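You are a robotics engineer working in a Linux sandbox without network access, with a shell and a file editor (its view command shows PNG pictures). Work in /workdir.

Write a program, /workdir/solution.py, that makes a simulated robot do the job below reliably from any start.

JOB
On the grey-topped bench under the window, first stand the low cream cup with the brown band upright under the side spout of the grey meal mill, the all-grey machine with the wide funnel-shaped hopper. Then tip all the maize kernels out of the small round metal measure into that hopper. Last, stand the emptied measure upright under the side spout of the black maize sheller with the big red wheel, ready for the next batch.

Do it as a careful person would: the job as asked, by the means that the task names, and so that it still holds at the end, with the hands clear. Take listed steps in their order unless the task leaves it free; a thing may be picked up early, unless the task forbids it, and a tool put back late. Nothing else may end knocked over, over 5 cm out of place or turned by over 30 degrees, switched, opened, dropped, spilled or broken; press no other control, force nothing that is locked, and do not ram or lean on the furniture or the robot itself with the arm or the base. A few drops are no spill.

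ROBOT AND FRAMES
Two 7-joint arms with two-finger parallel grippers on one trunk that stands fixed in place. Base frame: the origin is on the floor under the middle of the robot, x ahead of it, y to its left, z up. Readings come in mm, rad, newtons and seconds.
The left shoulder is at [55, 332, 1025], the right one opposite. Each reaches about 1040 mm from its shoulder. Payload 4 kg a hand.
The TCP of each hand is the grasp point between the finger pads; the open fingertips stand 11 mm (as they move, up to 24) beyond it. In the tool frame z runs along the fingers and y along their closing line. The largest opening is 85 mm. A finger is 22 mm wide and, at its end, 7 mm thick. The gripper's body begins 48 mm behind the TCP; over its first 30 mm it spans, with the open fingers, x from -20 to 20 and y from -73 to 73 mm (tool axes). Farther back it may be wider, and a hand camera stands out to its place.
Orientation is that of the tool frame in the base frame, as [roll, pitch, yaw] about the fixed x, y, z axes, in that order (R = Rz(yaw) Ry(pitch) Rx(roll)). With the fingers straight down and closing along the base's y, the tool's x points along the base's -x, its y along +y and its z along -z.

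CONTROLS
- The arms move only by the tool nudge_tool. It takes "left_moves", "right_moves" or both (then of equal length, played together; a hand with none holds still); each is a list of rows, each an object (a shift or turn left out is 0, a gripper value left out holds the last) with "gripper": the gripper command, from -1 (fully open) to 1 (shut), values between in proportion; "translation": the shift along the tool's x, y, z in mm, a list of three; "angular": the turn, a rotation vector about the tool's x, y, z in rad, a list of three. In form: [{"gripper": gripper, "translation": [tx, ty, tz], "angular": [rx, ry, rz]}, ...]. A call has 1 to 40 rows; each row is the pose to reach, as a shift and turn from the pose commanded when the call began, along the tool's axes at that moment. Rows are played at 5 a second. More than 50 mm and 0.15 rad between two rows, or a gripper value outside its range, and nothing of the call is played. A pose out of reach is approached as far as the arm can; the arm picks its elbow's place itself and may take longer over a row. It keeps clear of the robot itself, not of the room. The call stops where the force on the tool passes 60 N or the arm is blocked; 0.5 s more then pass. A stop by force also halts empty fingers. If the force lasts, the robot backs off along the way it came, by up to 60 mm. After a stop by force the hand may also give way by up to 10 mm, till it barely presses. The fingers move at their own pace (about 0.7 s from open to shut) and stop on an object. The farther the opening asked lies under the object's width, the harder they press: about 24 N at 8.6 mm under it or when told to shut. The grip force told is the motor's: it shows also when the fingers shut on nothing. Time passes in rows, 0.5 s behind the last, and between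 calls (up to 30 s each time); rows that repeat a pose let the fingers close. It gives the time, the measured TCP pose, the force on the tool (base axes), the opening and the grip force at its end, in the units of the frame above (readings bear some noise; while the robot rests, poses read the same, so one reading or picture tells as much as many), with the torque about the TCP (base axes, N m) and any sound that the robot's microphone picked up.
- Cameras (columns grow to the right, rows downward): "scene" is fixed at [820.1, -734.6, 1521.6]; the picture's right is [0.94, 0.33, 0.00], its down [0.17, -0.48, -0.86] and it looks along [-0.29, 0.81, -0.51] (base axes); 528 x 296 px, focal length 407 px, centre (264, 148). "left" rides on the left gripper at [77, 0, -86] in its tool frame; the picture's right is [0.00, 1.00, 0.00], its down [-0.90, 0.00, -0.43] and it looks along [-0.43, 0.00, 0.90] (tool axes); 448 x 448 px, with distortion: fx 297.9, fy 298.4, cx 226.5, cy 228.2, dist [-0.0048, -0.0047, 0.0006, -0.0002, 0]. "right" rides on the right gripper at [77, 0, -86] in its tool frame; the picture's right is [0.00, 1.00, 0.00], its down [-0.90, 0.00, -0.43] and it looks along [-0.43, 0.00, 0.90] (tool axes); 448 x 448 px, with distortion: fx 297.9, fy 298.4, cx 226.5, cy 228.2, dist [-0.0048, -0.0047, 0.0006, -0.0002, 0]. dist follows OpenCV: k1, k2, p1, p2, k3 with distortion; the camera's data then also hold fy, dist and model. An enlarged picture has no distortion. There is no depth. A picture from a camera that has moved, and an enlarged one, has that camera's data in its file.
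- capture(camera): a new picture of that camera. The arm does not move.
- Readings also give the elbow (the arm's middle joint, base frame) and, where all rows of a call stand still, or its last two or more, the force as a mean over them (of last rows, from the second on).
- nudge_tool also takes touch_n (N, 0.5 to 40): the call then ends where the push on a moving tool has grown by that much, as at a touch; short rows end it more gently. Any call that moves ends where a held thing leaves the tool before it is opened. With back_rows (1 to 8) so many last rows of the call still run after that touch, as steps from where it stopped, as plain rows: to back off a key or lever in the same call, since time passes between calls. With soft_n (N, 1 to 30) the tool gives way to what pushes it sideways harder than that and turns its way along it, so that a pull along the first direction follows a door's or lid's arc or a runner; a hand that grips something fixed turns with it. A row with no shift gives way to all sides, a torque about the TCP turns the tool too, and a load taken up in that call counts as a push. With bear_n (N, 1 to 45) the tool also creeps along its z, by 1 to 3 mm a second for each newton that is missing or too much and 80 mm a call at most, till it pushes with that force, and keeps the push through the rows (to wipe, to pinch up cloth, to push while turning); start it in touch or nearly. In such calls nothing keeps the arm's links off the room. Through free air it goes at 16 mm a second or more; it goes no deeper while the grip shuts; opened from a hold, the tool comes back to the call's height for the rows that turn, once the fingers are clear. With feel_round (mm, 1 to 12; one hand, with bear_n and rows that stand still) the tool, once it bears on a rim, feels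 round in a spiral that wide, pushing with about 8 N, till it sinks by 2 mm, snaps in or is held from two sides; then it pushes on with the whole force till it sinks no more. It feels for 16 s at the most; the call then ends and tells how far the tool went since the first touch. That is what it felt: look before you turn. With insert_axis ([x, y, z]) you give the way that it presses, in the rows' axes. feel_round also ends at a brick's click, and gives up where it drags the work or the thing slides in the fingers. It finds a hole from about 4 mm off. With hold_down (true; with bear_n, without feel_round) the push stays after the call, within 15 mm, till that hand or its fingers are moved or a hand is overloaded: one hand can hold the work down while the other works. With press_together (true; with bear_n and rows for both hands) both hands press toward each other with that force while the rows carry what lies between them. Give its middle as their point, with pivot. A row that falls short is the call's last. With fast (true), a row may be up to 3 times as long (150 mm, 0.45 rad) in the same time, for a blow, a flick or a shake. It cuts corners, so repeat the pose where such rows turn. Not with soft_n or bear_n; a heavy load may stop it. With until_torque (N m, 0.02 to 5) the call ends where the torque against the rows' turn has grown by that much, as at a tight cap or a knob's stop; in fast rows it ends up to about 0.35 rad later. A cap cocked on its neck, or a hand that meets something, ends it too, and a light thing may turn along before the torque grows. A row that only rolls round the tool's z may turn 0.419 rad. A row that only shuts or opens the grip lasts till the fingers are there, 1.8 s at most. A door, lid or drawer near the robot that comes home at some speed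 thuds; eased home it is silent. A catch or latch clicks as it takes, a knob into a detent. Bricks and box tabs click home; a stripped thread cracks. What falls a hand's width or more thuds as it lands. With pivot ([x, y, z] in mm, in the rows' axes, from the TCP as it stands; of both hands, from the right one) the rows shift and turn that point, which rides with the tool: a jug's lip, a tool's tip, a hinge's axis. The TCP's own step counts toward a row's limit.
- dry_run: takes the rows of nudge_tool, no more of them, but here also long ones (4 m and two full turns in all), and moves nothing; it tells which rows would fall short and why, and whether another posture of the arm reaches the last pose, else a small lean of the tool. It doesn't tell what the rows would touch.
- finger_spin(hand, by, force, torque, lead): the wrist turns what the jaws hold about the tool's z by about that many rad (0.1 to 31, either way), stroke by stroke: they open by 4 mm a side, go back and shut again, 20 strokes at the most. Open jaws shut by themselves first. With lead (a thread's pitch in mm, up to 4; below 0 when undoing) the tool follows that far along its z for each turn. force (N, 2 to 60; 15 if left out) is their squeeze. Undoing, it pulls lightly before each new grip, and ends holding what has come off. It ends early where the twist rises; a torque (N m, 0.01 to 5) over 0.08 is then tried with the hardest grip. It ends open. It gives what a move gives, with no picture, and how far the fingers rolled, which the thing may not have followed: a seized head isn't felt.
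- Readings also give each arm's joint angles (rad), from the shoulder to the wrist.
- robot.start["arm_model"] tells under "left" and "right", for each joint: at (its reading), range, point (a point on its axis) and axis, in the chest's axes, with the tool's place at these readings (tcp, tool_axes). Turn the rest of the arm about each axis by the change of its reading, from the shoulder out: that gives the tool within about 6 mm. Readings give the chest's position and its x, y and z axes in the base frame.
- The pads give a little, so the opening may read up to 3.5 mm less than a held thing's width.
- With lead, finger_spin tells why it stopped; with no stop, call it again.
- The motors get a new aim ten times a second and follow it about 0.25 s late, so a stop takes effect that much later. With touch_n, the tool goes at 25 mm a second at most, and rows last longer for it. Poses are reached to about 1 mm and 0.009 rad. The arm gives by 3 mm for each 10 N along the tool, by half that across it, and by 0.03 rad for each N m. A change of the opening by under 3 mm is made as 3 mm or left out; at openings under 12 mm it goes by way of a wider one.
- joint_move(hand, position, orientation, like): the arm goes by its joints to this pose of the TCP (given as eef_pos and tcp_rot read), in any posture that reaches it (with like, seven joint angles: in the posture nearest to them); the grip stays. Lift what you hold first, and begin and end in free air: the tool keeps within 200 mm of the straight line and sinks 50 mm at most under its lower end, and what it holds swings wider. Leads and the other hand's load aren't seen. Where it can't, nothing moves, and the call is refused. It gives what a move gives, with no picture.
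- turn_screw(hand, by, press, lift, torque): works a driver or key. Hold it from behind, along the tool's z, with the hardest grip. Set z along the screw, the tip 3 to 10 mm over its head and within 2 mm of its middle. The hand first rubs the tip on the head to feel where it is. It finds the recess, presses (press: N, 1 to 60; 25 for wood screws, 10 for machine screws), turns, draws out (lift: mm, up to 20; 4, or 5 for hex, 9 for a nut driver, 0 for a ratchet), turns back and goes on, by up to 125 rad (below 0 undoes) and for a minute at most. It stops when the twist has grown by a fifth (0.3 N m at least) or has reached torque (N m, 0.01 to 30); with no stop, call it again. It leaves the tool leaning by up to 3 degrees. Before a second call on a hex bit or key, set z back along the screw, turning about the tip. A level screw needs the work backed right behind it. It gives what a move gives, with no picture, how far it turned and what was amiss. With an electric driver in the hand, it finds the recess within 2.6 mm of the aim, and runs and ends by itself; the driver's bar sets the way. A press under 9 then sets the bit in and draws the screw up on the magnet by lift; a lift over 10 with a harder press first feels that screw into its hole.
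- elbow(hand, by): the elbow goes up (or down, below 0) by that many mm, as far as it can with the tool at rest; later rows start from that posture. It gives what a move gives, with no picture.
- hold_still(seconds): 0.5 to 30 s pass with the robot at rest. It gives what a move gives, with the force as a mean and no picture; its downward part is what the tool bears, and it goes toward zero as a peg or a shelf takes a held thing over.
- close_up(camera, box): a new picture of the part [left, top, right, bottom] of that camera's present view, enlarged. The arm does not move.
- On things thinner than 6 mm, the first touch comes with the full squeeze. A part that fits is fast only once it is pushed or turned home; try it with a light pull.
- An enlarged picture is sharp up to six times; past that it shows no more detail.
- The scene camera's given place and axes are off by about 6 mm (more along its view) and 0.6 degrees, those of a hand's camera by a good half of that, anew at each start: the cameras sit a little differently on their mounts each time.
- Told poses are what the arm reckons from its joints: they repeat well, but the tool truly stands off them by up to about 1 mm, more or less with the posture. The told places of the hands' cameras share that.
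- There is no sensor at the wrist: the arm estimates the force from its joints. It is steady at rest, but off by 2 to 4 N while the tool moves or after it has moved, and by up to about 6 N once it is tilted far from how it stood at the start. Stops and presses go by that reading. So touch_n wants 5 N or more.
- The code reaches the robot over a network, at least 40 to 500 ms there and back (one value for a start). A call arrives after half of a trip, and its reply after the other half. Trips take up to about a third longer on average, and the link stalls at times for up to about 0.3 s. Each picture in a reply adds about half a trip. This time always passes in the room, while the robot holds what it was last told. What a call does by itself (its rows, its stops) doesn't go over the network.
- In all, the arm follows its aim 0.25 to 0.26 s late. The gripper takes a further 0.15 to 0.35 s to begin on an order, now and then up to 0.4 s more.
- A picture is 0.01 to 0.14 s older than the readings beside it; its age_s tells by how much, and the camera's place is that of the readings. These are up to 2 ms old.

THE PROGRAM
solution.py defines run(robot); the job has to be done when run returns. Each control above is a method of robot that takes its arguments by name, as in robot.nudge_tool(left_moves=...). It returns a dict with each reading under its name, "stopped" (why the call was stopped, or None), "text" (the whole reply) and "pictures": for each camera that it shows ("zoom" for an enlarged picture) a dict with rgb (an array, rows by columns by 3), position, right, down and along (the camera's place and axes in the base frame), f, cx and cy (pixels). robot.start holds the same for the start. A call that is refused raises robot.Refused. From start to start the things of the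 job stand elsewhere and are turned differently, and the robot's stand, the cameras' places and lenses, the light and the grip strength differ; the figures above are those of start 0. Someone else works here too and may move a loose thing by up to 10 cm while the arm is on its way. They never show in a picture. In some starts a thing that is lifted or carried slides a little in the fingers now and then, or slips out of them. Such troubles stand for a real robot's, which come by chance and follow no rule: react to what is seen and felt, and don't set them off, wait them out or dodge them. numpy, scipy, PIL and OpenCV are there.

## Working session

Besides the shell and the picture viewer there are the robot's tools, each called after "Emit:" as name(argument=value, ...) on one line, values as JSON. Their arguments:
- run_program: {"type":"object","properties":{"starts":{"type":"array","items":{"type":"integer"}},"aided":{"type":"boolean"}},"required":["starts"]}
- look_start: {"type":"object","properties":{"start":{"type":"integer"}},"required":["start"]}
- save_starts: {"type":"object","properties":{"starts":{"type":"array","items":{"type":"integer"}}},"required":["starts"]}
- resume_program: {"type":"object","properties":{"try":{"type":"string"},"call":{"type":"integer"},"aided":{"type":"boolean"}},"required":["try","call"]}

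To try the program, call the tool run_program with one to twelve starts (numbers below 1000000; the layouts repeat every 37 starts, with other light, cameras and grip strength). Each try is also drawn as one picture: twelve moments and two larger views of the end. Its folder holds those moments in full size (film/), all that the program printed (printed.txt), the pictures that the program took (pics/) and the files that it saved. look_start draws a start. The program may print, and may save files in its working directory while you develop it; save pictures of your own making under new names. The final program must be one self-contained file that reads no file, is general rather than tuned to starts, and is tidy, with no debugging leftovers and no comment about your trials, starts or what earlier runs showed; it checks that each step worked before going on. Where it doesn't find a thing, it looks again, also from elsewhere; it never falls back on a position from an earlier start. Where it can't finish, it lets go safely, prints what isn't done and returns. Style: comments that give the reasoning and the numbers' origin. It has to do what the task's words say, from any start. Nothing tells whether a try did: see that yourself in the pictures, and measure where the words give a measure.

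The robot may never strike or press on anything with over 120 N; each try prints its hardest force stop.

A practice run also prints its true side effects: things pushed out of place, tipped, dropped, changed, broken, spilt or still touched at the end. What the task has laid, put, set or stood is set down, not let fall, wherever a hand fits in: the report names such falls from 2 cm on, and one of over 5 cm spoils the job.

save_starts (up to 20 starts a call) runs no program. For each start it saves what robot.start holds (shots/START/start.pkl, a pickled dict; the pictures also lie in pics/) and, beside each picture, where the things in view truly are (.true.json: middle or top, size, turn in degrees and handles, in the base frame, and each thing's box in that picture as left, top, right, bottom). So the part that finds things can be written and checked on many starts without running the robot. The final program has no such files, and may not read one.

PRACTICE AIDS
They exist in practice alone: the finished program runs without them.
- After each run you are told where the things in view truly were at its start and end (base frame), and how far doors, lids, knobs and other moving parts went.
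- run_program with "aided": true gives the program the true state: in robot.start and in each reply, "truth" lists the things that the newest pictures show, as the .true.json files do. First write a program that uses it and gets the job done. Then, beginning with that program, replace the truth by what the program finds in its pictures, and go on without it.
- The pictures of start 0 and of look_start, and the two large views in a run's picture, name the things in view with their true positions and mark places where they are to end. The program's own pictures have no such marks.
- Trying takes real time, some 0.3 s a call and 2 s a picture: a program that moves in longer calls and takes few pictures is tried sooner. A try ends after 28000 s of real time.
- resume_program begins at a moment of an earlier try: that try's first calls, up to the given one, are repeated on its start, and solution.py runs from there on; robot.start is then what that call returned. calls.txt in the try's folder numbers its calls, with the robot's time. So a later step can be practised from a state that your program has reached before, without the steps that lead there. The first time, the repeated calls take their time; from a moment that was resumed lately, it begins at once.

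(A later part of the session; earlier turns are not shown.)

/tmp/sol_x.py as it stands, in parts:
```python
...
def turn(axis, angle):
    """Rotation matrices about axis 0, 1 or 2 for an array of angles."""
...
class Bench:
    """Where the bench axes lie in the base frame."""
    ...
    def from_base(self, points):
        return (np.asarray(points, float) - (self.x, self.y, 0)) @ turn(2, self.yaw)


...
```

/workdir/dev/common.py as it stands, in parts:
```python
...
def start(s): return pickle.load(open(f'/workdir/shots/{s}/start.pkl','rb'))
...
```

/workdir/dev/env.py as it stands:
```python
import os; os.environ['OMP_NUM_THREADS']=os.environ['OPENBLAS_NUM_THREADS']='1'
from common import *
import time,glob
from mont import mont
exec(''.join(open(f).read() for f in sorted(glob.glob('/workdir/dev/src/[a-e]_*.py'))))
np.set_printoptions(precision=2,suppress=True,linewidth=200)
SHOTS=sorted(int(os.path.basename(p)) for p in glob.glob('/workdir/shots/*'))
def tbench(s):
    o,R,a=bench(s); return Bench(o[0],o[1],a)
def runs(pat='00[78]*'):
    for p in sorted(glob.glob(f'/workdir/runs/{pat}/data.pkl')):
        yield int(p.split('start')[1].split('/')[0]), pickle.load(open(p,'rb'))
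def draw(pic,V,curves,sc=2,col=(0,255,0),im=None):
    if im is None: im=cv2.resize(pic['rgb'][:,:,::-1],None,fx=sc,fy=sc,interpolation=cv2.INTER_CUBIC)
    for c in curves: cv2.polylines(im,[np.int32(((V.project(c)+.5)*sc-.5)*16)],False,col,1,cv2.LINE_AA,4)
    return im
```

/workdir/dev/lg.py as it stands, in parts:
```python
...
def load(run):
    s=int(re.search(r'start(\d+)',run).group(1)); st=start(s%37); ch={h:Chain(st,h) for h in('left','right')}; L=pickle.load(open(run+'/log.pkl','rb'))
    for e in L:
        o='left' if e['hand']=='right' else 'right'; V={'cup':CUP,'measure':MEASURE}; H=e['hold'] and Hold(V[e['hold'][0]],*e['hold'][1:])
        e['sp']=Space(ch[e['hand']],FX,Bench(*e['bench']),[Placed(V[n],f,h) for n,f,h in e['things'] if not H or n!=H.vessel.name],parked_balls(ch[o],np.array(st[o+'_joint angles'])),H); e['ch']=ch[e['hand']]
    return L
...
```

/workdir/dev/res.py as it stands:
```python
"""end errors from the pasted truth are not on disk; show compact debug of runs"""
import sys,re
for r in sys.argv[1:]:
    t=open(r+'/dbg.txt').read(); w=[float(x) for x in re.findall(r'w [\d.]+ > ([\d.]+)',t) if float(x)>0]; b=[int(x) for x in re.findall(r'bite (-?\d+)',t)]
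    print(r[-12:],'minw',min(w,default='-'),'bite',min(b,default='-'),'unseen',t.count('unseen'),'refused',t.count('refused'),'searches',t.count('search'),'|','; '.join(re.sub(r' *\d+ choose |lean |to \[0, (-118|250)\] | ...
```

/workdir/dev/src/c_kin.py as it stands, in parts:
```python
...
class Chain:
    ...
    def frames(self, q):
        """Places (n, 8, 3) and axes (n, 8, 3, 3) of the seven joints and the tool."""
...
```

Emit:
run_program(starts=[370,371,374,376,377,379,382,386,390,393,394,399])

```text
start 370: the program ran to its end; ended at 226 s after 136 calls; force stops 0; side effects: none; picture: runs/025_start370/film.png
truly, at the start (base frame, mm): cider cup middle [913.0, 289.0, 829.0], turned -67.0 degrees; meal mill cup spot top [650.0, 32.0, 800.0], turned -90.0 degrees; maize measure middle [739.0, 434.0, 835.0], turned 61.0 degrees; meal mill hopper middle [650.0, 150.0, 1029.0], turned -90.0 degrees; sheller cup spot top [650.0, 400.0, 800.0], turned -90.0 degrees; sheller crank middle [588.0, 540.0, 945.0], turned to -0.0 degrees (shut 0.0, open 360.0); meal mill crank middle [545.0, 150.0, 875.0], turned to 0.0 degrees (shut 0.0, open 360.0); sausage filler crank middle [528.0, -150.0, 862.0], turned to 0.0 degrees (shut 0.0, open 360.0); egg middle [528.0, -610.0, 824.0], turned -13.0 degrees
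truly, at the end (base frame, mm): cider cup middle [658.0, 28.0, 829.0], turned -33.0 degrees; meal mill cup spot top [650.0, 32.0, 800.0], turned -90.0 degrees; maize measure middle [645.0, 401.0, 835.0], turned 8.0 degrees; meal mill hopper middle [650.0, 150.0, 1029.0], turned -90.0 degrees; sheller crank middle [588.0, 540.0, 945.0], turned to -0.0 degrees (shut 0.0, open 360.0); meal mill crank middle [545.0, 150.0, 875.0], turned to 0.0 degrees (shut 0.0, open 360.0); sausage filler crank middle [528.0, -150.0, 862.0], turned to 0.0 degrees (shut 0.0, open 360.0); egg middle [528.0, -610.0, 824.0], turned -13.0 degrees
truly, parts that move: sheller crank turns from 0 (shut) to 360 (open) degrees: -0 at the start, -0 to -0 on the way, -0 at the end; meal mill crank turns from 0 (shut) to 360 (open) degrees: 0 at the start, 0 to 0 on the way, 0 at the end; sausage filler crank turns from 0 (shut) to 360 (open) degrees: 0 at the start, 0 to 0 on the way, 0 at the end
The job is done.

start 371: the program ran to its end; ended at 265 s after 145 calls; force stops 0; side effects: none; picture: runs/025_start371/film.png
truly, at the start (base frame, mm): cider cup middle [856.0, 285.0, 829.0], turned 76.0 degrees; meal mill cup spot top [650.0, 32.0, 800.0], turned -90.0 degrees; maize measure middle [726.0, 395.0, 835.0], turned 82.0 degrees; meal mill hopper middle [650.0, 150.0, 1029.0], turned -90.0 degrees; sheller cup spot top [650.0, 400.0, 800.0], turned -90.0 degrees; sheller crank middle [588.0, 540.0, 945.0], turned to -0.0 degrees (shut 0.0, open 360.0); meal mill crank middle [545.0, 150.0, 875.0], turned to 0.0 degrees (shut 0.0, open 360.0); sausage filler crank middle [528.0, -150.0, 862.0], turned to 0.0 degrees (shut 0.0, open 360.0); egg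 middle [528.0, -610.0, 824.0], turned -13.0 degrees
truly, at the end (base frame, mm): cider cup middle [639.0, 39.0, 829.0], turned 139.0 degrees; meal mill cup spot top [650.0, 32.0, 800.0], turned -90.0 degrees; maize measure middle [651.0, 403.0, 835.0], turned 31.0 degrees; meal mill hopper middle [650.0, 150.0, 1029.0], turned -90.0 degrees; sheller cup spot top [650.0, 400.0, 800.0], turned -90.0 degrees; sheller crank middle [588.0, 540.0, 945.0], turned to -0.0 degrees (shut 0.0, open 360.0); meal mill crank middle [545.0, 150.0, 875.0], turned to 0.0 degrees (shut 0.0, open 360.0); sausage filler crank middle [528.0, -150.0, 862.0], turned to 0.0 degrees (shut 0.0, open 360.0); egg middle [528.0, -610.0, 824.0], turned -13.0 degrees
truly, parts that move: sheller crank turns from 0 (shut) to 360 (open) degrees: -0 at the start, -0 to -0 on the way, -0 at the end; meal mill crank turns from 0 (shut) to 360 (open) degrees: 0 at the start, 0 to 0 on the way, 0 at the end; sausage filler crank turns from 0 (shut) to 360 (open) degrees: 0 at the start, 0 to 0 on the way, 0 at the end
Setback: the cup is no longer where it stood.
The job is done.

start 374: the program ran to its end; ended at 205 s after 107 calls; force stops 0; side effects: none; picture: runs/025_start374/film.png
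truly, at the start (base frame, mm): cider cup middle [853.0, -574.0, 829.0], turned 5.0 degrees; meal mill cup spot top [482.0, -437.0, 800.0], turned -135.0 degrees; maize measure middle [790.0, -274.0, 835.0], turned -28.0 degrees; meal mill hopper middle [566.0, -354.0, 1029.0], turned -135.0 degrees; sheller cup spot top [742.0, -177.0, 800.0], turned -135.0 degrees; meal mill crank middle [491.0, -279.0, 875.0], turned to 0.0 degrees (shut 0.0, open 360.0); sausage filler crank middle [267.0, -479.0, 862.0], turned to 0.0 degrees (shut 0.0, open 360.0)
truly, at the end (base frame, mm): cider cup middle [479.0, -421.0, 829.0], turned 100.0 degrees; meal mill cup spot top [482.0, -437.0, 800.0], turned -135.0 degrees; maize measure middle [743.0, -174.0, 835.0], turned -99.0 degrees; meal mill hopper middle [566.0, -354.0, 1029.0], turned -135.0 degrees; meal mill crank middle [491.0, -279.0, 875.0], turned to 0.0 degrees (shut 0.0, open 360.0); sausage filler crank middle [267.0, -479.0, 862.0], turned to 0.0 degrees (shut 0.0, open 360.0)
truly, parts that move: meal mill crank turns from 0 (shut) to 360 (open) degrees: 0 at the start, 0 to 0 on the way, 0 at the end; sausage filler crank turns from 0 (shut) to 360 (open) degrees: 0 at the start, 0 to 0 on the way, 0 at the end; sheller crank turns from 0 (shut) to 360 (open) degrees: -0 at the start, -0 to -0 on the way, -0 at the end
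The job is done.

start 376: the program ran to its end; ended at 203 s after 118 calls; force stops 0; side effects: none; picture: runs/025_start376/film.png
truly, at the start (base frame, mm): cider cup middle [821.0, -499.0, 829.0], turned -24.0 degrees; meal mill cup spot top [482.0, -437.0, 800.0], turned -135.0 degrees; maize measure middle [816.0, -287.0, 835.0], turned 68.0 degrees; meal mill hopper middle [566.0, -354.0, 1029.0], turned -135.0 degrees; sheller cup spot top [742.0, -177.0, 800.0], turned -135.0 degrees; meal mill crank middle [491.0, -279.0, 875.0], turned to 0.0 degrees (shut 0.0, open 360.0); sausage filler crank middle [267.0, -479.0, 862.0], turned to 0.0 degrees (shut 0.0, open 360.0)
truly, at the end (base frame, mm): cider cup middle [473.0, -422.0, 829.0], turned 123.0 degrees; meal mill cup spot top [482.0, -437.0, 800.0], turned -135.0 degrees; maize measure middle [746.0, -174.0, 835.0], turned 15.0 degrees; meal mill hopper middle [566.0, -354.0, 1029.0], turned -135.0 degrees; meal mill crank middle [491.0, -279.0, 875.0], turned to 0.0 degrees (shut 0.0, open 360.0); sausage filler crank middle [267.0, -479.0, 862.0], turned to 0.0 degrees (shut 0.0, open 360.0)
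truly, parts that move: meal mill crank turns from 0 (shut) to 360 (open) degrees: 0 at the start, 0 to 0 on the way, 0 at the end; sausage filler crank turns from 0 (shut) to 360 (open) degrees: 0 at the start, 0 to 0 on the way, 0 at the end; sheller crank turns from 0 (shut) to 360 (open) degrees: -0 at the start, -0 to -0 on the way, -0 at the end
The job is done.

start 377: the program ran to its end; ended at 209 s after 137 calls; force stops 0; side effects: none; picture: runs/025_start377/film.png
truly, at the start (base frame, mm): cider cup middle [800.0, 247.0, 829.0], turned -107.0 degrees; meal mill cup spot top [650.0, -68.0, 800.0], turned -90.0 degrees; maize measure middle [789.0, 439.0, 835.0], turned -61.0 degrees; meal mill hopper middle [650.0, 50.0, 1029.0], turned -90.0 degrees; sheller cup spot top [650.0, 300.0, 800.0], turned -90.0 degrees; sheller crank middle [588.0, 440.0, 945.0], turned to -0.0 degrees (shut 0.0, open 360.0); sausage filler crank middle [528.0, -250.0, 862.0], turned to 0.0 degrees (shut 0.0, open 360.0); meal mill crank middle [545.0, 50.0, 875.0], turned to 0.0 degrees (shut 0.0, open 360.0)
truly, at the end (base frame, mm): cider cup middle [647.0, -79.0, 829.0], turned -103.0 degrees; meal mill cup spot top [650.0, -68.0, 800.0], turned -90.0 degrees; maize measure middle [652.0, 302.0, 835.0], turned -89.0 degrees; meal mill hopper middle [650.0, 50.0, 1029.0], turned -90.0 degrees; sheller crank middle [588.0, 440.0, 945.0], turned to -0.0 degrees (shut 0.0, open 360.0); sausage filler crank middle [528.0, -250.0, 862.0], turned to 0.0 degrees (shut 0.0, open 360.0); meal mill crank middle [545.0, 50.0, 875.0], turned to 0.0 degrees (shut 0.0, open 360.0)
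truly, parts that move: sheller crank turns from 0 (shut) to 360 (open) degrees: -0 at the start, -0 to -0 on the way, -0 at the end; sausage filler crank turns from 0 (shut) to 360 (open) degrees: 0 at the start, 0 to 0 on the way, 0 at the end; meal mill crank turns from 0 (shut) to 360 (open) degrees: 0 at the start, 0 to 0 on the way, 0 at the end; separator milk cock turns from 0 (shut) to 30 (open) degrees: -0 at the start, -0 to -0 on the way, -0 at the end
The job is done.

start 379: the program ran to its end; ended at 204 s after 121 calls; force stops 0; side effects: none; picture: runs/025_start379/film.png
truly, at the start (base frame, mm): cider cup middle [763.0, 60.0, 829.0], turned -40.0 degrees; meal mill cup spot top [650.0, -168.0, 800.0], turned -90.0 degrees; maize measure middle [967.0, 88.0, 835.0], turned -71.0 degrees; meal mill hopper middle [650.0, -50.0, 1029.0], turned -90.0 degrees; sheller cup spot top [650.0, 200.0, 800.0], turned -90.0 degrees; sheller crank middle [588.0, 340.0, 945.0], turned to -0.0 degrees (shut 0.0, open 360.0); sausage filler crank middle [528.0, -350.0, 862.0], turned to 0.0 degrees (shut 0.0, open 360.0); meal mill crank middle [545.0, -50.0, 875.0], turned to 0.0 degrees (shut 0.0, open 360.0)
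truly, at the end (base frame, mm): cider cup middle [663.0, -173.0, 829.0], turned -18.0 degrees; meal mill cup spot top [650.0, -168.0, 800.0], turned -90.0 degrees; maize measure middle [653.0, 202.0, 835.0], turned -23.0 degrees; meal mill hopper middle [650.0, -50.0, 1029.0], turned -90.0 degrees; sheller crank middle [588.0, 340.0, 945.0], turned to -0.0 degrees (shut 0.0, open 360.0); sausage filler crank middle [528.0, -350.0, 862.0], turned to 0.0 degrees (shut 0.0, open 360.0); meal mill crank middle [545.0, -50.0, 875.0], turned to 0.0 degrees (shut 0.0, open 360.0)
truly, parts that move: sheller crank turns from 0 (shut) to 360 (open) degrees: -0 at the start, -0 to -0 on the way, -0 at the end; sausage filler crank turns from 0 (shut) to 360 (open) degrees: 0 at the start, 0 to 0 on the way, 0 at the end; meal mill crank turns from 0 (shut) to 360 (open) degrees: 0 at the start, 0 to 0 on the way, 0 at the end
The job is done.

start 382: the program ran to its end; ended at 204 s after 131 calls; force stops 0; side effects: none; picture: runs/025_start382/film.png
truly, at the start (base frame, mm): cider cup middle [777.0, 306.0, 829.0], turned 143.0 degrees; meal mill cup spot top [650.0, -68.0, 800.0], turned -90.0 degrees; maize measure middle [812.0, 487.0, 835.0], turned -103.0 degrees; meal mill hopper middle [650.0, 50.0, 1029.0], turned -90.0 degrees; sheller cup spot top [650.0, 300.0, 800.0], turned -90.0 degrees; sheller crank middle [588.0, 440.0, 945.0], turned to -0.0 degrees (shut 0.0, open 360.0); sausage filler crank middle [528.0, -250.0, 862.0], turned to 0.0 degrees (shut 0.0, open 360.0); meal mill crank middle [545.0, 50.0, 875.0], turned to 0.0 degrees (shut 0.0, open 360.0)
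truly, at the end (base frame, mm): cider cup middle [643.0, -54.0, 829.0], turned 132.0 degrees; meal mill cup spot top [650.0, -68.0, 800.0], turned -90.0 degrees; maize measure middle [650.0, 303.0, 835.0], turned -124.0 degrees; meal mill hopper middle [650.0, 50.0, 1029.0], turned -90.0 degrees; sheller crank middle [588.0, 440.0, 945.0], turned to -0.0 degrees (shut 0.0, open 360.0); sausage filler crank middle [528.0, -250.0, 862.0], turned to 0.0 degrees (shut 0.0, open 360.0); meal mill crank middle [545.0, 50.0, 875.0], turned to 0.0 degrees (shut 0.0, open 360.0)
truly, parts that move: sheller crank turns from 0 (shut) to 360 (open) degrees: -0 at the start, -0 to -0 on the way, -0 at the end; sausage filler crank turns from 0 (shut) to 360 (open) degrees: 0 at the start, 0 to 0 on the way, 0 at the end; meal mill crank turns from 0 (shut) to 360 (open) degrees: 0 at the start, 0 to 0 on the way, 0 at the end; separator milk cock turns from 0 (shut) to 30 (open) degrees: -0 at the start, -0 to -0 on the way, -0 at the end
The job is done.

start 386: the program ran to its end; ended at 307 s after 180 calls; force stops 0; side effects: none; picture: runs/025_start386/film.png
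truly, at the start (base frame, mm): cider cup middle [888.0, 151.0, 829.0], turned 57.0 degrees; meal mill cup spot top [650.0, -68.0, 800.0], turned -90.0 degrees; maize measure middle [709.0, 305.0, 835.0], turned -166.0 degrees; meal mill hopper middle [650.0, 50.0, 1029.0], turned -90.0 degrees; sheller cup spot top [650.0, 300.0, 800.0], turned -90.0 degrees; sheller crank middle [588.0, 440.0, 945.0], turned to -0.0 degrees (shut 0.0, open 360.0); sausage filler crank middle [528.0, -250.0, 862.0], turned to 0.0 degrees (shut 0.0, open 360.0); meal mill crank middle [545.0, 50.0, 875.0], turned to 0.0 degrees (shut 0.0, open 360.0)
truly, at the end (base frame, mm): cider cup middle [664.0, -65.0, 829.0], turned 18.0 degrees; meal mill cup spot top [650.0, -68.0, 800.0], turned -90.0 degrees; maize measure middle [658.0, 305.0, 835.0], turned 133.0 degrees; meal mill hopper middle [650.0, 50.0, 1029.0], turned -90.0 degrees; sheller cup spot top [650.0, 300.0, 800.0], turned -90.0 degrees; sheller crank middle [588.0, 440.0, 945.0], turned to -0.0 degrees (shut 0.0, open 360.0); sausage filler crank middle [528.0, -250.0, 862.0], turned to 0.0 degrees (shut 0.0, open 360.0); meal mill crank middle [545.0, 50.0, 875.0], turned to 0.0 degrees (shut 0.0, open 360.0)
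truly, parts that move: sheller crank turns from 0 (shut) to 360 (open) degrees: -0 at the start, -0 to -0 on the way, -0 at the end; sausage filler crank turns from 0 (shut) to 360 (open) degrees: 0 at the start, 0 to 0 on the way, 0 at the end; meal mill crank turns from 0 (shut) to 360 (open) degrees: 0 at the start, 0 to 0 on the way, 0 at the end
The job is done.

start 390: the program ran to its end; ended at 407 s after 195 calls; force stops 0; side effects: none; picture: runs/025_start390/film.png
truly, at the start (base frame, mm): cider cup middle [998.0, -29.0, 829.0], turned 180.0 degrees; meal mill cup spot top [650.0, -268.0, 800.0], turned -90.0 degrees; maize measure middle [724.0, 17.0, 835.0], turned 111.0 degrees; meal mill hopper middle [650.0, -150.0, 1029.0], turned -90.0 degrees; sheller crank middle [588.0, 240.0, 945.0], turned to -0.0 degrees (shut 0.0, open 360.0); sausage filler crank middle [528.0, -450.0, 862.0], turned to 0.0 degrees (shut 0.0, open 360.0); meal mill crank middle [545.0, -150.0, 875.0], turned to 0.0 degrees (shut 0.0, open 360.0)
truly, at the end (base frame, mm): cider cup middle [639.0, -266.0, 829.0], turned 158.0 degrees; maize measure middle [656.0, 104.0, 835.0], turned 144.0 degrees; meal mill hopper middle [650.0, -150.0, 1029.0], turned -90.0 degrees; sheller cup spot top [650.0, 100.0, 800.0], turned -90.0 degrees; sheller crank middle [588.0, 240.0, 945.0], turned to -0.0 degrees (shut 0.0, open 360.0); sausage filler crank middle [528.0, -450.0, 862.0], turned to 0.0 degrees (shut 0.0, open 360.0); meal mill crank middle [545.0, -150.0, 875.0], turned to 0.0 degrees (shut 0.0, open 360.0)
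truly, parts that move: sheller crank turns from 0 (shut) to 360 (open) degrees: -0 at the start, -0 to -0 on the way, -0 at the end; sausage filler crank turns from 0 (shut) to 360 (open) degrees: 0 at the start, 0 to 0 on the way, 0 at the end; meal mill crank turns from 0 (shut) to 360 (open) degrees: 0 at the start, 0 to 0 on the way, 0 at the end; store first window turns from 0 (shut) to 40 (open) degrees: 0 at the start, 0 to 0 on the way, 0 at the end
Setback: the measure has slipped out of the fingers.
The job is done.

start 393: the program ran to its end; ended at 327 s after 176 calls; force stops 0; side effects: none; picture: runs/025_start393/film.png
truly, at the start (base frame, mm): cider cup middle [1006.0, -58.0, 829.0], turned 70.0 degrees; meal mill cup spot top [700.0, -318.0, 800.0], turned -90.0 degrees; maize measure middle [828.0, 2.0, 835.0], turned -99.0 degrees; meal mill hopper middle [700.0, -200.0, 1029.0], turned -90.0 degrees; sheller cup spot top [700.0, 50.0, 800.0], turned -90.0 degrees; sheller crank middle [638.0, 190.0, 945.0], turned to -0.0 degrees (shut 0.0, open 360.0); meal mill crank middle [595.0, -200.0, 875.0], turned to 0.0 degrees (shut 0.0, open 360.0); sausage filler crank middle [578.0, -500.0, 862.0], turned to 0.0 degrees (shut 0.0, open 360.0)
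truly, at the end (base frame, mm): cider cup middle [687.0, -308.0, 829.0], turned 140.0 degrees; maize measure middle [704.0, 52.0, 835.0], turned -80.0 degrees; meal mill hopper middle [700.0, -200.0, 1029.0], turned -90.0 degrees; sheller cup spot top [700.0, 50.0, 800.0], turned -90.0 degrees; sheller crank middle [638.0, 190.0, 945.0], turned to -0.0 degrees (shut 0.0, open 360.0); meal mill crank middle [595.0, -200.0, 875.0], turned to 0.0 degrees (shut 0.0, open 360.0); sausage filler crank middle [578.0, -500.0, 862.0], turned to 0.0 degrees (shut 0.0, open 360.0)
truly, parts that move: sheller crank turns from 0 (shut) to 360 (open) degrees: -0 at the start, -0 to -0 on the way, -0 at the end; meal mill crank turns from 0 (shut) to 360 (open) degrees: 0 at the start, 0 to 0 on the way, 0 at the end; sausage filler crank turns from 0 (shut) to 360 (open) degrees: 0 at the start, 0 to 0 on the way, 0 at the end
The job is done.

start 394: the program ran to its end; ended at 202 s after 116 calls; force stops 0; side effects: none; picture: runs/025_start394/film.png
truly, at the start (base frame, mm): cider cup middle [963.0, 153.0, 829.0], turned 83.0 degrees; meal mill cup spot top [650.0, -168.0, 800.0], turned -90.0 degrees; maize measure middle [769.0, 202.0, 835.0], turned 8.0 degrees; meal mill hopper middle [650.0, -50.0, 1029.0], turned -90.0 degrees; sheller cup spot top [650.0, 200.0, 800.0], turned -90.0 degrees; sheller crank middle [588.0, 340.0, 945.0], turned to -0.0 degrees (shut 0.0, open 360.0); sausage filler crank middle [528.0, -350.0, 862.0], turned to 0.0 degrees (shut 0.0, open 360.0); meal mill crank middle [545.0, -50.0, 875.0], turned to 0.0 degrees (shut 0.0, open 360.0)
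truly, at the end (base frame, mm): cider cup middle [659.0, -162.0, 829.0], turned 44.0 degrees; meal mill cup spot top [650.0, -168.0, 800.0], turned -90.0 degrees; maize measure middle [651.0, 202.0, 835.0], turned 1.0 degrees; meal mill hopper middle [650.0, -50.0, 1029.0], turned -90.0 degrees; sheller cup spot top [650.0, 200.0, 800.0], turned -90.0 degrees; sheller crank middle [588.0, 340.0, 945.0], turned to -0.0 degrees (shut 0.0, open 360.0); sausage filler crank middle [528.0, -350.0, 862.0], turned to 0.0 degrees (shut 0.0, open 360.0); meal mill crank middle [545.0, -50.0, 875.0], turned to 0.0 degrees (shut 0.0, open 360.0)
truly, parts that move: sheller crank turns from 0 (shut) to 360 (open) degrees: -0 at the start, -0 to -0 on the way, -0 at the end; sausage filler crank turns from 0 (shut) to 360 (open) degrees: 0 at the start, 0 to 0 on the way, 0 at the end; meal mill crank turns from 0 (shut) to 360 (open) degrees: 0 at the start, 0 to 0 on the way, 0 at the end
The job is done.

start 399: the program ran to its end; ended at 387 s after 215 calls; force stops 1, the hardest at 60 N; side effects: tomme was pushed out of place; picture: runs/025_start399/film.png
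truly, at the start (base frame, mm): cider cup middle [994.0, 27.0, 829.0], turned -2.0 degrees; meal mill cup spot top [700.0, -218.0, 800.0], turned -90.0 degrees; maize measure middle [811.0, 66.0, 835.0], turned 104.0 degrees; meal mill hopper middle [700.0, -100.0, 1029.0], turned -90.0 degrees; sheller cup spot top [700.0, 150.0, 800.0], turned -90.0 degrees; sheller crank middle [638.0, 290.0, 945.0], turned to -0.0 degrees (shut 0.0, open 360.0); sausage filler crank middle [578.0, -400.0, 862.0], turned to 0.0 degrees (shut 0.0, open 360.0); meal mill crank middle [595.0, -100.0, 875.0], turned to 0.0 degrees (shut 0.0, open 360.0)
truly, at the end (base frame, mm): cider cup middle [712.0, -214.0, 829.0], turned 9.0 degrees; meal mill cup spot top [700.0, -218.0, 800.0], turned -90.0 degrees; maize measure middle [701.0, 150.0, 835.0], turned 159.0 degrees; meal mill hopper middle [700.0, -100.0, 1029.0], turned -90.0 degrees; sheller crank middle [638.0, 290.0, 945.0], turned to -0.0 degrees (shut 0.0, open 360.0); sausage filler crank middle [578.0, -400.0, 862.0], turned to 0.0 degrees (shut 0.0, open 360.0); meal mill crank middle [595.0, -100.0, 875.0], turned to 0.0 degrees (shut 0.0, open 360.0)
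truly, parts that move: sheller crank turns from 0 (shut) to 360 (open) degrees: -0 at the start, -0 to -0 on the way, -0 at the end; sausage filler crank turns from 0 (shut) to 360 (open) degrees: 0 at the start, 0 to 0 on the way, 0 at the end; meal mill crank turns from 0 (shut) to 360 (open) degrees: 0 at the start, 0 to 0 on the way, 0 at the end; separator milk cock turns from 0 (shut) to 30 (open) degrees: -0 at the start, -0 to -0 on the way, -0 at the end; separator crank turns from 0 (shut) to 360 (open) degrees: 0 at the start, 0 to 0 on the way, 0 at the end
Setback: stopped (left hand): the force on the tool passed its limit at 60 N (the readings are from after the stop); the commanded pose is now the measured one.
The job is done.
```

```bash
cd /workdir/dev; python3 res.py ../runs/025_*; python3 lg.py ../runs/025_*; cat ../runs/025_start399/dbg.txt; cat ../runs/025_start390/dbg.txt
```

```text
025_start370 minw - bite 16 unseen 2 refused 1 searches 1 | cup l 57 44; mea l 20 to [170, 125] 52; mea l 48 60
025_start371 minw 4.3 bite 18 unseen 1 refused 1 searches 2 | cup l 49 22; cup l 49 38; mea l 20 to [170, 125] 51; mea l 48 60
025_start374 minw - bite 24 unseen 1 refused 0 searches 2 | cup r 57 47; mea r 56 62
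025_start376 minw 7.1 bite 16 unseen 1 refused 0 searches 2 | cup r 57 38; mea r 56 59
025_start377 minw 5.5 bite 15 unseen 2 refused 0 searches 2 | cup l 22 to [170, 125] 53; cup l 57 45; mea l 48 53
025_start379 minw 6.4 bite 16 unseen 0 refused 0 searches 2 | cup l 57 39; mea l 56 65
025_start382 minw 7.6 bite 17 unseen 0 refused 0 searches 2 | cup l 57 35; mea l 56 62
025_start386 minw 5.2 bite 11 unseen 1 refused 0 searches 2 | cup r 63 37; mea l 20 to [170, 125] 43; mea l 56 59
025_start390 minw 4.4 bite 10 unseen 1 refused 0 searches 3 | cup r 70 4; mea r 56 58; mea l 56 60
025_start393 minw 6.5 bite 15 unseen 0 refused 1 searches 2 | cup r 57 to [235, 60] 33; cup r 57 30; mea r 56 58
025_start394 minw 8.0 bite 16 unseen 1 refused 0 searches 1 | cup l 70 -8; mea l 56 40
025_start399 minw - bite 16 unseen 0 refused 0 searches 4 | cup l 49 -14; mea r 48 to [170, -5] 49; cup l 57 38; mea r 56 63
025_start370 t176 l measure dur 0.0/3.1 dev 0.67 gap 45/45/45 slack 0.55 it found no way there; nothing moved
025_start371 t218 l measure dur 0.0/3.3 dev 0.73 gap 59/59/59 slack 0.42 it found no way there; nothing moved
025_start379 t194 l None dur 2.9/3.2 dev 0.30 gap 87/87/89 slack 0.42 
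      [1.08 0.14 0.18 1.32 0.6  1.61 0.27] 
      [ 1.37 -0.05  0.57  1.41  0.55  1.63  0.97] 
      [ 1.06 -0.03  0.28  1.41  0.53  1.62  0.98]
025_start390 t187 r measure dur 3.7/2.7 dev 0.20 gap 22/20/41 slack 0.89 stopped (right hand): the held thing left the tool
025_start393 t226 r measure dur 0.0/3.2 dev 0.70 gap 53/53/53 slack 0.78 it found no way there; nothing moved
025_start393 t320 r None dur 2.9/3.1 dev 0.34 gap 88/88/89 slack 0.61 
      [ 0.79  0.06  0.57  1.51 -0.09  1.31  1.28] 
      [ 1.08 -0.03  0.89  1.55  0.    1.43  1.97] 
      [ 0.74 -0.01  0.56  1.54 -0.01  1.43  1.98]
025_start399 t73 l None dur 1.0/1.4 dev 0.12 gap 64/64/64 slack 0.66 stopped (left hand): the force on the tool passed 
  26 survey left c[283,125]? m[111,167]
  49 search c[280,127]-2 m[111,167]
  49 choose cup left lean 49 to [0, -118] val -14 6s
  74 SETBACK stopped (left hand): the force on the tool passed its limit at 60 N (t
  80 search c[274,129]-2 m[111,166]
  80 choose measure right lean 48 to [170, -5] val 49 8s
 133 survey right c[275,127]-2 m[112,164]
 201 placed c[275,127]-2 m[172,-8]
 201 choose cup left lean 57 to [0, -118] val 38 9s
 238   hold [-1 -1  6] bite 16
 266 placed c[-6,-118]7 m[172,-8]
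 266 choose measure right lean 56 to [0, 250] val 63 3s
 308   hold [ 3  4 -4] bite 26
 350   hold [ 1  1 -1] bite 21
 356 placed c[-6,-118]7 m[2,248]
 369 search c[1,-118]9 m[2,248]?
 376 search c[1,-118]9 m[2,249]
  31 survey left c[360,123]-179 m[75,168]
  31 choose cup right lean 70 to [0, -118] val 4 4s
  82 survey right c[361,118]179 m[77,165]
 117     w 10.4 > 8.8 z 19
 117   hold [-2 -3  5] bite 15
 136     w 9.2 > 7.2 z 229
 136   hold [-9  5 13] bite 10
 136 SETBACK replan
 142     w 7.2 > 6.4 z 172
 148   hold [-8  2 14] unseen
 157 placed c[-1,-122]169 m[77,165]
 157 choose measure right lean 56 to [0, 250] val 58 8s
 187   hold [-1 -2 -2] bite 20
 191     w 9.6 > 0.0 z 113
 191 SETBACK the measure has slipped out of the fingers
 234 search c[-1,-122]169 m[157,149]
 234 choose measure left lean 56 to [0, 250] val 60 7s
 288   hold [5 1 3] bite 22
 292     w 9.2 > 8.0 z 139
 292   hold [4 0 6] bite 21
 298     w 8.0 > 6.4 z 307
 298   hold [ 4  0 10] bite 18
 305     w 6.4 > 5.2 z 331
 311     w 5.2 > 4.4 z 335
 335   hold [ 8  0 13] bite 19
 359 placed c[-1,-122]169 m[11,253]
 378 search c[2,-122]158 m[11,253]?
 389 search c[2,-122]158 m[10,251]
```

View /workdir/runs/025_start399/film.png

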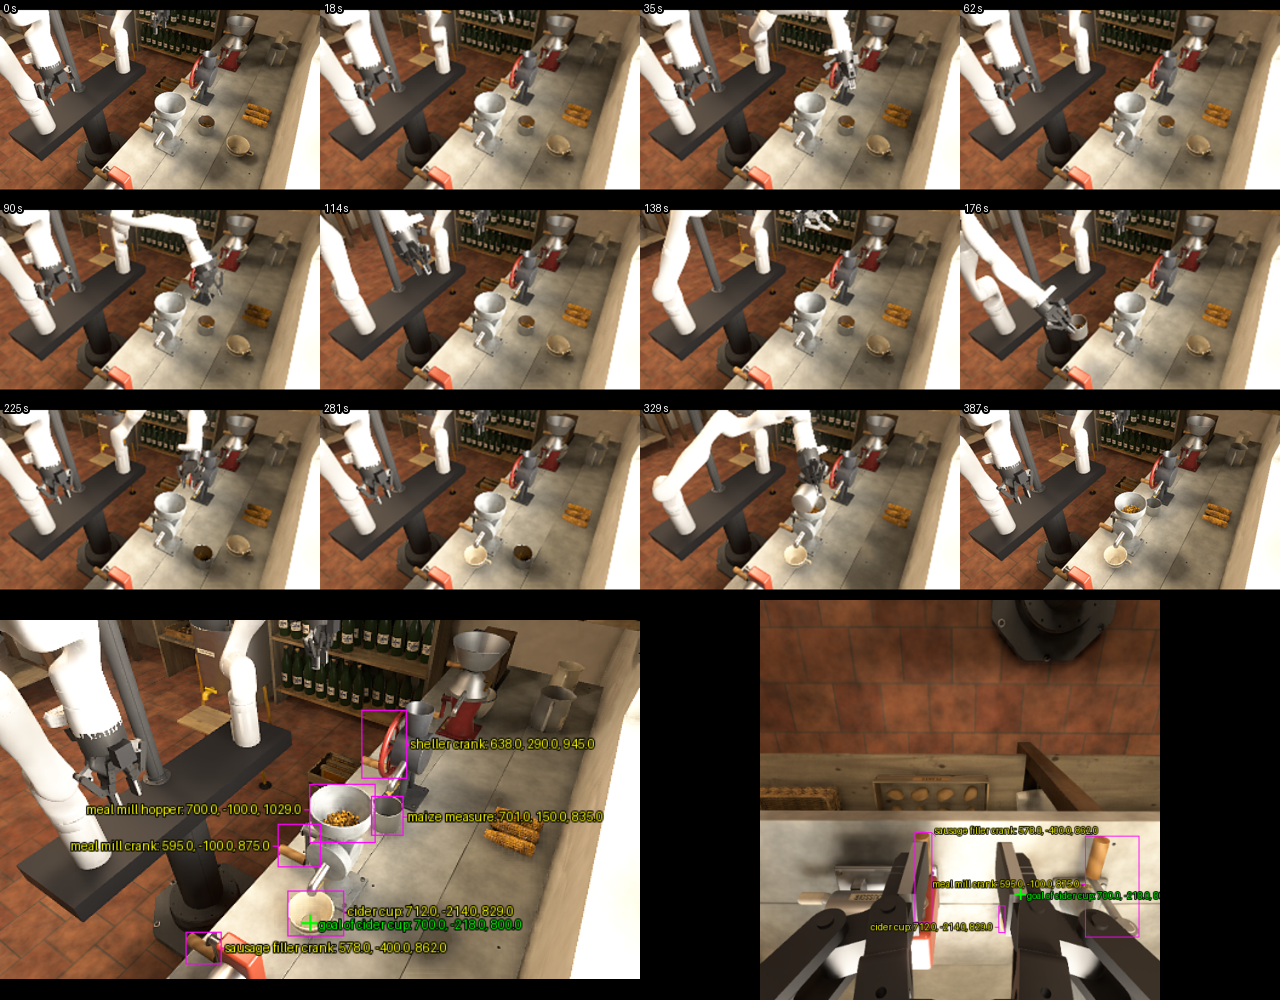

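```bash
cd /workdir/dev; cat > q25.py <<'E'
from lg import *
L=load(sys.argv[1])
for e in L:
    if float(sys.argv[2])<=e['t']<=float(sys.argv[3]):
        P,F=e['ch'].frames(e['q1']); b=Bench(*e['bench'])
        print(f"t{e['t']:.0f}",e['hand'][0],'tcp',np.round(P[0,7]),'bench',np.round(b.from_base(P[0,7])),'elbow',np.round(P[0,3]),'wrist',np.round(P[0,5]),np.round(e['q1'],1),e.get('err','')[:20])
E
python3 q25.py ../runs/025_start399 40 95; grep -n -i "force" ../runs/025_start399/calls.txt | head; ls ../runs/025_start399 ../runs/025_start399/pics | head -50; grep -rl tomme ../shots --include=*.json | head
```

```text
t42 l tcp [ 782.  134. 1116.] bench [  80.  237. 1116.] elbow [ 316.  174. 1320.] wrist [ 621.  238. 1360.] [-2.6 -0.8 -2.2  0.9 -1.1  1.2  0.6] 
t45 l tcp [ 781.  150. 1136.] bench [  79.  252. 1136.] elbow [ 314.  164. 1317.] wrist [ 610.  253. 1373.] [-2.6 -0.8 -2.   0.9 -1.3  1.3 -0. ] 
t56 l tcp [ 617.  366. 1575.] bench [ -85.  468. 1575.] elbow [ 108.  211. 1426.] wrist [ 319.  310. 1636.] [-2.  -0.3 -1.3  0.9 -0.7  1.  -0.5] 
t59 l tcp [ 461.  742. 1693.] bench [-242.  843. 1693.] elbow [  60.  366. 1444.] wrist [ 225.  549. 1639.] [-1.4  0.1 -0.6  0.8 -0.3  0.5 -0.9] 
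t62 l tcp [ 486.  882. 1637.] bench [-219.  984. 1637.] elbow [ 111.  438. 1428.] wrist [ 290.  651. 1576.] [-1.1  0.3 -0.2  0.8 -0.   0.3 -1.2] 
t63 l tcp [ 591.  926. 1567.] bench [-114. 1028. 1567.] elbow [ 200.  472. 1396.] wrist [ 399.  695. 1492.] [-0.8  0.5  0.1  0.8  0.1  0.1 -1.4] 
t66 l tcp [ 666.  904. 1535.] bench [ -38. 1007. 1535.] elbow [ 246.  472. 1374.] wrist [ 460.  690. 1450.] [-0.6  0.6  0.3  0.8  0.1 -0.  -1.3] 
t67 l tcp [ 755.  851. 1497.] bench [  50.  953. 1497.] elbow [ 294.  460. 1350.] wrist [ 523.  668. 1403.] [-0.5  0.7  0.4  0.7  0.3 -0.2 -1.5] 
t68 l tcp [ 843.  769. 1451.] bench [ 139.  872. 1451.] elbow [ 336.  437. 1324.] wrist [ 581.  631. 1360.] [-0.3  0.8  0.5  0.7  0.5 -0.3 -1.6] 
t70 l tcp [ 927.  655. 1387.] bench [ 224.  758. 1387.] elbow [ 382.  391. 1289.] wrist [ 636.  574. 1320.] [-0.2  0.9  0.8  0.7  0.7 -0.4 -1.9] 
t71 l tcp [ 974.  529. 1358.] bench [ 271.  632. 1358.] elbow [ 400.  348. 1272.] wrist [ 669.  506. 1310.] [-0.   0.9  0.9  0.7  0.8 -0.5 -1.9] 
t73 l tcp [ 981.  510. 1338.] bench [ 278.  613. 1338.] elbow [ 401.  342. 1271.] wrist [ 673.  496. 1306.] [-0.   0.9  0.9  0.7  0.9 -0.5 -2. ] stopped (left hand):
t74 l tcp [ 856.  126. 1054.] bench [ 154.  229. 1054.] elbow [ 332.  135. 1280.] wrist [ 631.  224. 1243.] [ 0.6  0.9  1.1  1.2  1.6 -0.9 -1.6] 
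t77 l tcp [ 811.   96. 1020.] bench [ 110.  199. 1020.] elbow [ 311.  113. 1284.] wrist [ 612.  191. 1236.] [ 0.7  0.9  1.1  1.2  1.7 -0.9 -1.5] 
t90 l tcp [ 917.  215. 1103.] bench [ 216.  318. 1103.] elbow [ 349.  235. 1316.] wrist [ 644.  293. 1225.] [ 0.3  0.8  0.6  1.2  1.5 -0.5 -0.8] 
t93 l tcp [ 918.  344. 1117.] bench [ 215.  448. 1117.] elbow [ 336.  328. 1342.] wrist [ 629.  337. 1228.] [ 0.   0.7  0.1  1.2  1.4 -0.  -0.2] 
../runs/025_start399:
calls.txt
dbg.txt
film
film.png
log.pkl
pics
printed.txt
solution.py

../runs/025_start399/pics:
000_left.json
000_left.png
000_right.json
000_right.png
000_scene.json
000_scene.png
001_scene.json
001_scene.png
010_left.json
010_left.png
019_left.json
019_left.png
027_left.json
027_left.png
037_left.json
037_left.png
057_left.json
057_left.png
078_right.json
078_right.png
085_right.json
085_right.png
094_right.json
094_right.png
100_right.json
100_right.png
121_right.json
121_right.png
127_right.json
127_right.png
140_left.json
140_left.png
146_left.json
146_left.png
158_left.json
158_left.png
164_left.json
164_left.png
181_right.json
```

```bash
cd /workdir/dev; cat mont.py; cat env.py; cat common.py | head -40; ls ../shots | head -80 | tr '\n' ' '; grep -rhoi '"name": *"[^"]*"' ../shots --include=*.true.json | sort | uniq -c | sort -rn | head -60
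```

```text
import cv2,numpy as np,glob,sys
def mont(files,cols=3,out='/workdir/dev/m.png',scale=1):
    ims=[cv2.imread(x) if isinstance(x,str) else x for x in files]
    if scale!=1: ims=[cv2.resize(i,None,fx=scale,fy=scale,interpolation=cv2.INTER_AREA if scale<1 else cv2.INTER_CUBIC) for i in ims]
    h=max(i.shape[0] for i in ims); w=max(i.shape[1] for i in ims)
    rows=-(-len(ims)//cols); M=np.zeros((rows*h,cols*w,3),np.uint8)
    for k,i in enumerate(ims):
        if isinstance(files[k],str): cv2.putText(i,files[k].split('/')[-1][:-4],(3,14),0,0.5,(0,255,0),1)
        M[k//cols*h:k//cols*h+i.shape[0],k%cols*w:k%cols*w+i.shape[1]]=i
    cv2.imwrite(out,M)
if __name__=='__main__':
    mont(sys.argv[3:],int(sys.argv[1]),scale=float(sys.argv[2]))
import os; os.environ['OMP_NUM_THREADS']=os.environ['OPENBLAS_NUM_THREADS']='1'
from common import *
import time,glob
from mont import mont
exec(''.join(open(f).read() for f in sorted(glob.glob('/workdir/dev/src/[a-e]_*.py'))))
np.set_printoptions(precision=2,suppress=True,linewidth=200)
SHOTS=sorted(int(os.path.basename(p)) for p in glob.glob('/workdir/shots/*'))
def tbench(s):
    o,R,a=bench(s); return Bench(o[0],o[1],a)
def runs(pat='00[78]*'):
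    for p in sorted(glob.glob(f'/workdir/runs/{pat}/data.pkl')):
        yield int(p.split('start')[1].split('/')[0]), pickle.load(open(p,'rb'))
def draw(pic,V,curves,sc=2,col=(0,255,0),im=None):
    if im is None: im=cv2.resize(pic['rgb'][:,:,::-1],None,fx=sc,fy=sc,interpolation=cv2.INTER_CUBIC)
    for c in curves: cv2.polylines(im,[np.int32(((V.project(c)+.5)*sc-.5)*16)],False,col,1,cv2.LINE_AA,4)
    return im
import json,pickle
import numpy as np
def truth(s):
    T={}
    for c in ['left','right','scene']:
        for t in json.load(open(f'/workdir/shots/{s}/pics/000_{c}.true.json'))['things']:
            T.setdefault(t['name'],t)
    return T
def start(s): return pickle.load(open(f'/workdir/shots/{s}/start.pkl','rb'))
def bench(s):
    T=truth(s); h=T['meal mill hopper']; a=np.radians(h['yaw']+90)
    R=np.array([[np.cos(a),-np.sin(a),0],[np.sin(a),np.cos(a),0],[0,0,1]])
    return np.array([h['centre'][0],h['centre'][1],0.]),R,a
0 1 10 102 11 110 12 13 139 14 147 15 16 17 176 18 184 19 2 20 21 22 23 24 25 26 27 28 29 3 30 31 32 33 34 35 36 37 38 39 4 40 43 48 5 51 59 6 65 67 7 71 73 8 88 9 96     171 "name": "meal mill hopper"
    171 "name": "meal mill cup spot"
    171 "name": "maize measure"
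    171 "name": "cider cup"
    168 "name": "sheller cup spot"
    147 "name": "sausage filler crank"
    135 "name": "meal mill crank"
     93 "name": "sheller crank"
     12 "name": "egg"
```

```bash
cd /workdir/dev; python3 - <<'E'
from env import *
seen={}
for s in range(37):
    st=start(s); p=st['pictures']['scene']; b=tbench(s)
    print(s,np.round([b.x,b.y,np.degrees(b.yaw)]),'cam',np.round(b.from_base(p['position'])),np.round(np.array(p['along'])@turn(2,b.yaw),2), 'robot',np.round(b.from_base([0,0,0])[:2]))
E
```

```text
0 [650. 150.   0.] cam [ 170. -885. 1522.] [-0.29  0.81 -0.51] robot [-650. -150.]
1 [650. 150.   0.] cam [ 231.  610. 1572.] [-0.34 -0.67 -0.66] robot [-650. -150.]
2 [ 650. -150.    0.] cam [ 337. -366. 1691.] [-0.45  0.49 -0.74] robot [-650.  150.]
3 [ 566. -354.  -45.] cam [-714.  348. 1815.] [ 0.63 -0.32 -0.71] robot [-651. -150.]
4 [ 566. -354.  -45.] cam [-641.  609. 1735.] [ 0.53 -0.53 -0.66] robot [-651. -150.]
5 [750. -50.   0.] cam [ 472. -470. 1593.] [-0.6   0.51 -0.62] robot [-750.   50.]
6 [ 566. -354.  -45.] cam [-973.  854. 1760.] [ 0.67 -0.52 -0.53] robot [-651. -150.]
7 [650.  50.   0.] cam [  99. -755. 1513.] [-0.27  0.78 -0.56] robot [-650.  -50.]
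8 [700.   0.   0.] cam [ 291. -842. 1913.] [-0.3   0.66 -0.69] robot [-700.    0.]
9 [650. -50.   0.] cam [ 314. -454. 1738.] [-0.39  0.53 -0.75] robot [-650.   50.]
10 [ 650. -150.    0.] cam [ 455. -341. 1677.] [-0.53  0.41 -0.74] robot [-650.  150.]
11 [ 566. -354.  -45.] cam [ 430.  230. 1818.] [-0.52 -0.1  -0.85] robot [-651. -150.]
12 [650.  50.   0.] cam [ 341. -515. 1687.] [-0.46  0.53 -0.71] robot [-650.  -50.]
13 [495. 495.  45.] cam [ 147. -900. 1749.] [-0.33  0.7  -0.64] robot [-700.   -0.]
14 [ 495. -424.  -45.] cam [-755.  650. 1676.] [ 0.61 -0.53 -0.59] robot [-650.  -50.]
15 [ 566. -354.  -45.] cam [-776.  414. 1719.] [ 0.66 -0.38 -0.65] robot [-651. -150.]
16 [650.  50.   0.] cam [ 444. -464. 1698.] [-0.55  0.41 -0.73] robot [-650.  -50.]
17 [ 650. -150.    0.] cam [ 297. -392. 1703.] [-0.38  0.54 -0.75] robot [-650.  150.]
18 [ 566. -354.  -45.] cam [ 410. -530. 1654.] [-0.4   0.55 -0.73] robot [-651. -150.]
19 [ 566. -354.  -45.] cam [ 326. -468. 1688.] [-0.38  0.51 -0.78] robot [-651. -150.]
20 [ 650. -150.    0.] cam [ 181. -424. 1744.] [-0.22  0.58 -0.78] robot [-650.  150.]
21 [650. -50.   0.] cam [ 440. -443. 1570.] [-0.56  0.52 -0.64] robot [-650.   50.]
22 [354. 566.  45.] cam [-767.  501. 1659.] [ 0.65 -0.46 -0.6 ] robot [-651. -150.]
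23 [ 700. -200.    0.] cam [ 130. -590. 1538.] [-0.2   0.75 -0.63] robot [-700.  200.]
24 [650. -50.   0.] cam [ 380. -462. 1703.] [-0.45  0.53 -0.71] robot [-650.   50.]
25 [495. 495.  45.] cam [ 387. -172. 1896.] [-0.5   0.15 -0.85] robot [-700.   -0.]
26 [650. -50.   0.] cam [ 348. -444. 1641.] [-0.48  0.53 -0.7 ] robot [-650.   50.]
27 [ 200. -700.  270.] cam [ 335. -520. 1599.] [-0.41  0.58 -0.71] robot [-700. -200.]
28 [424. 495.  45.] cam [ -238. -1034.  1644.] [-0.05  0.83 -0.55] robot [-650.  -50.]
29 [ 700. -100.    0.] cam [ 440. -340. 1722.] [-0.53  0.38 -0.76] robot [-700.  100.]
30 [424. 495.  45.] cam [-288.  832. 1641.] [ 0.15 -0.75 -0.64] robot [-650.  -50.]
31 [700.   0.   0.] cam [ 309. -485. 1747.] [-0.42  0.52 -0.75] robot [-700.    0.]
32 [650. -50.   0.] cam [ 331. -451. 1772.] [-0.38  0.53 -0.76] robot [-650.   50.]
33 [566. 495.  45.] cam [ 385. -254. 1893.] [-0.48  0.22 -0.85] robot [-750.   50.]
34 [424. 566.  45.] cam [-851.  909. 1763.] [ 0.56 -0.61 -0.55] robot [-700. -100.]
35 [650. -50.   0.] cam [ 455. -447. 1569.] [-0.57  0.53 -0.63] robot [-650.   50.]
36 [566. 495.  45.] cam [-582. -772. 1735.] [ 0.23  0.66 -0.71] robot [-750.   50.]
```

```bash
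cd /workdir/dev; python3 mont.py 2 1.5 ../shots/6/pics/000_scene.png ../shots/14/pics/000_scene.png ../shots/34/pics/000_scene.png ../shots/28/pics/000_scene.png ../shots/36/pics/000_scene.png ../shots/0/pics/000_scene.png
```

```text
(no output)
```

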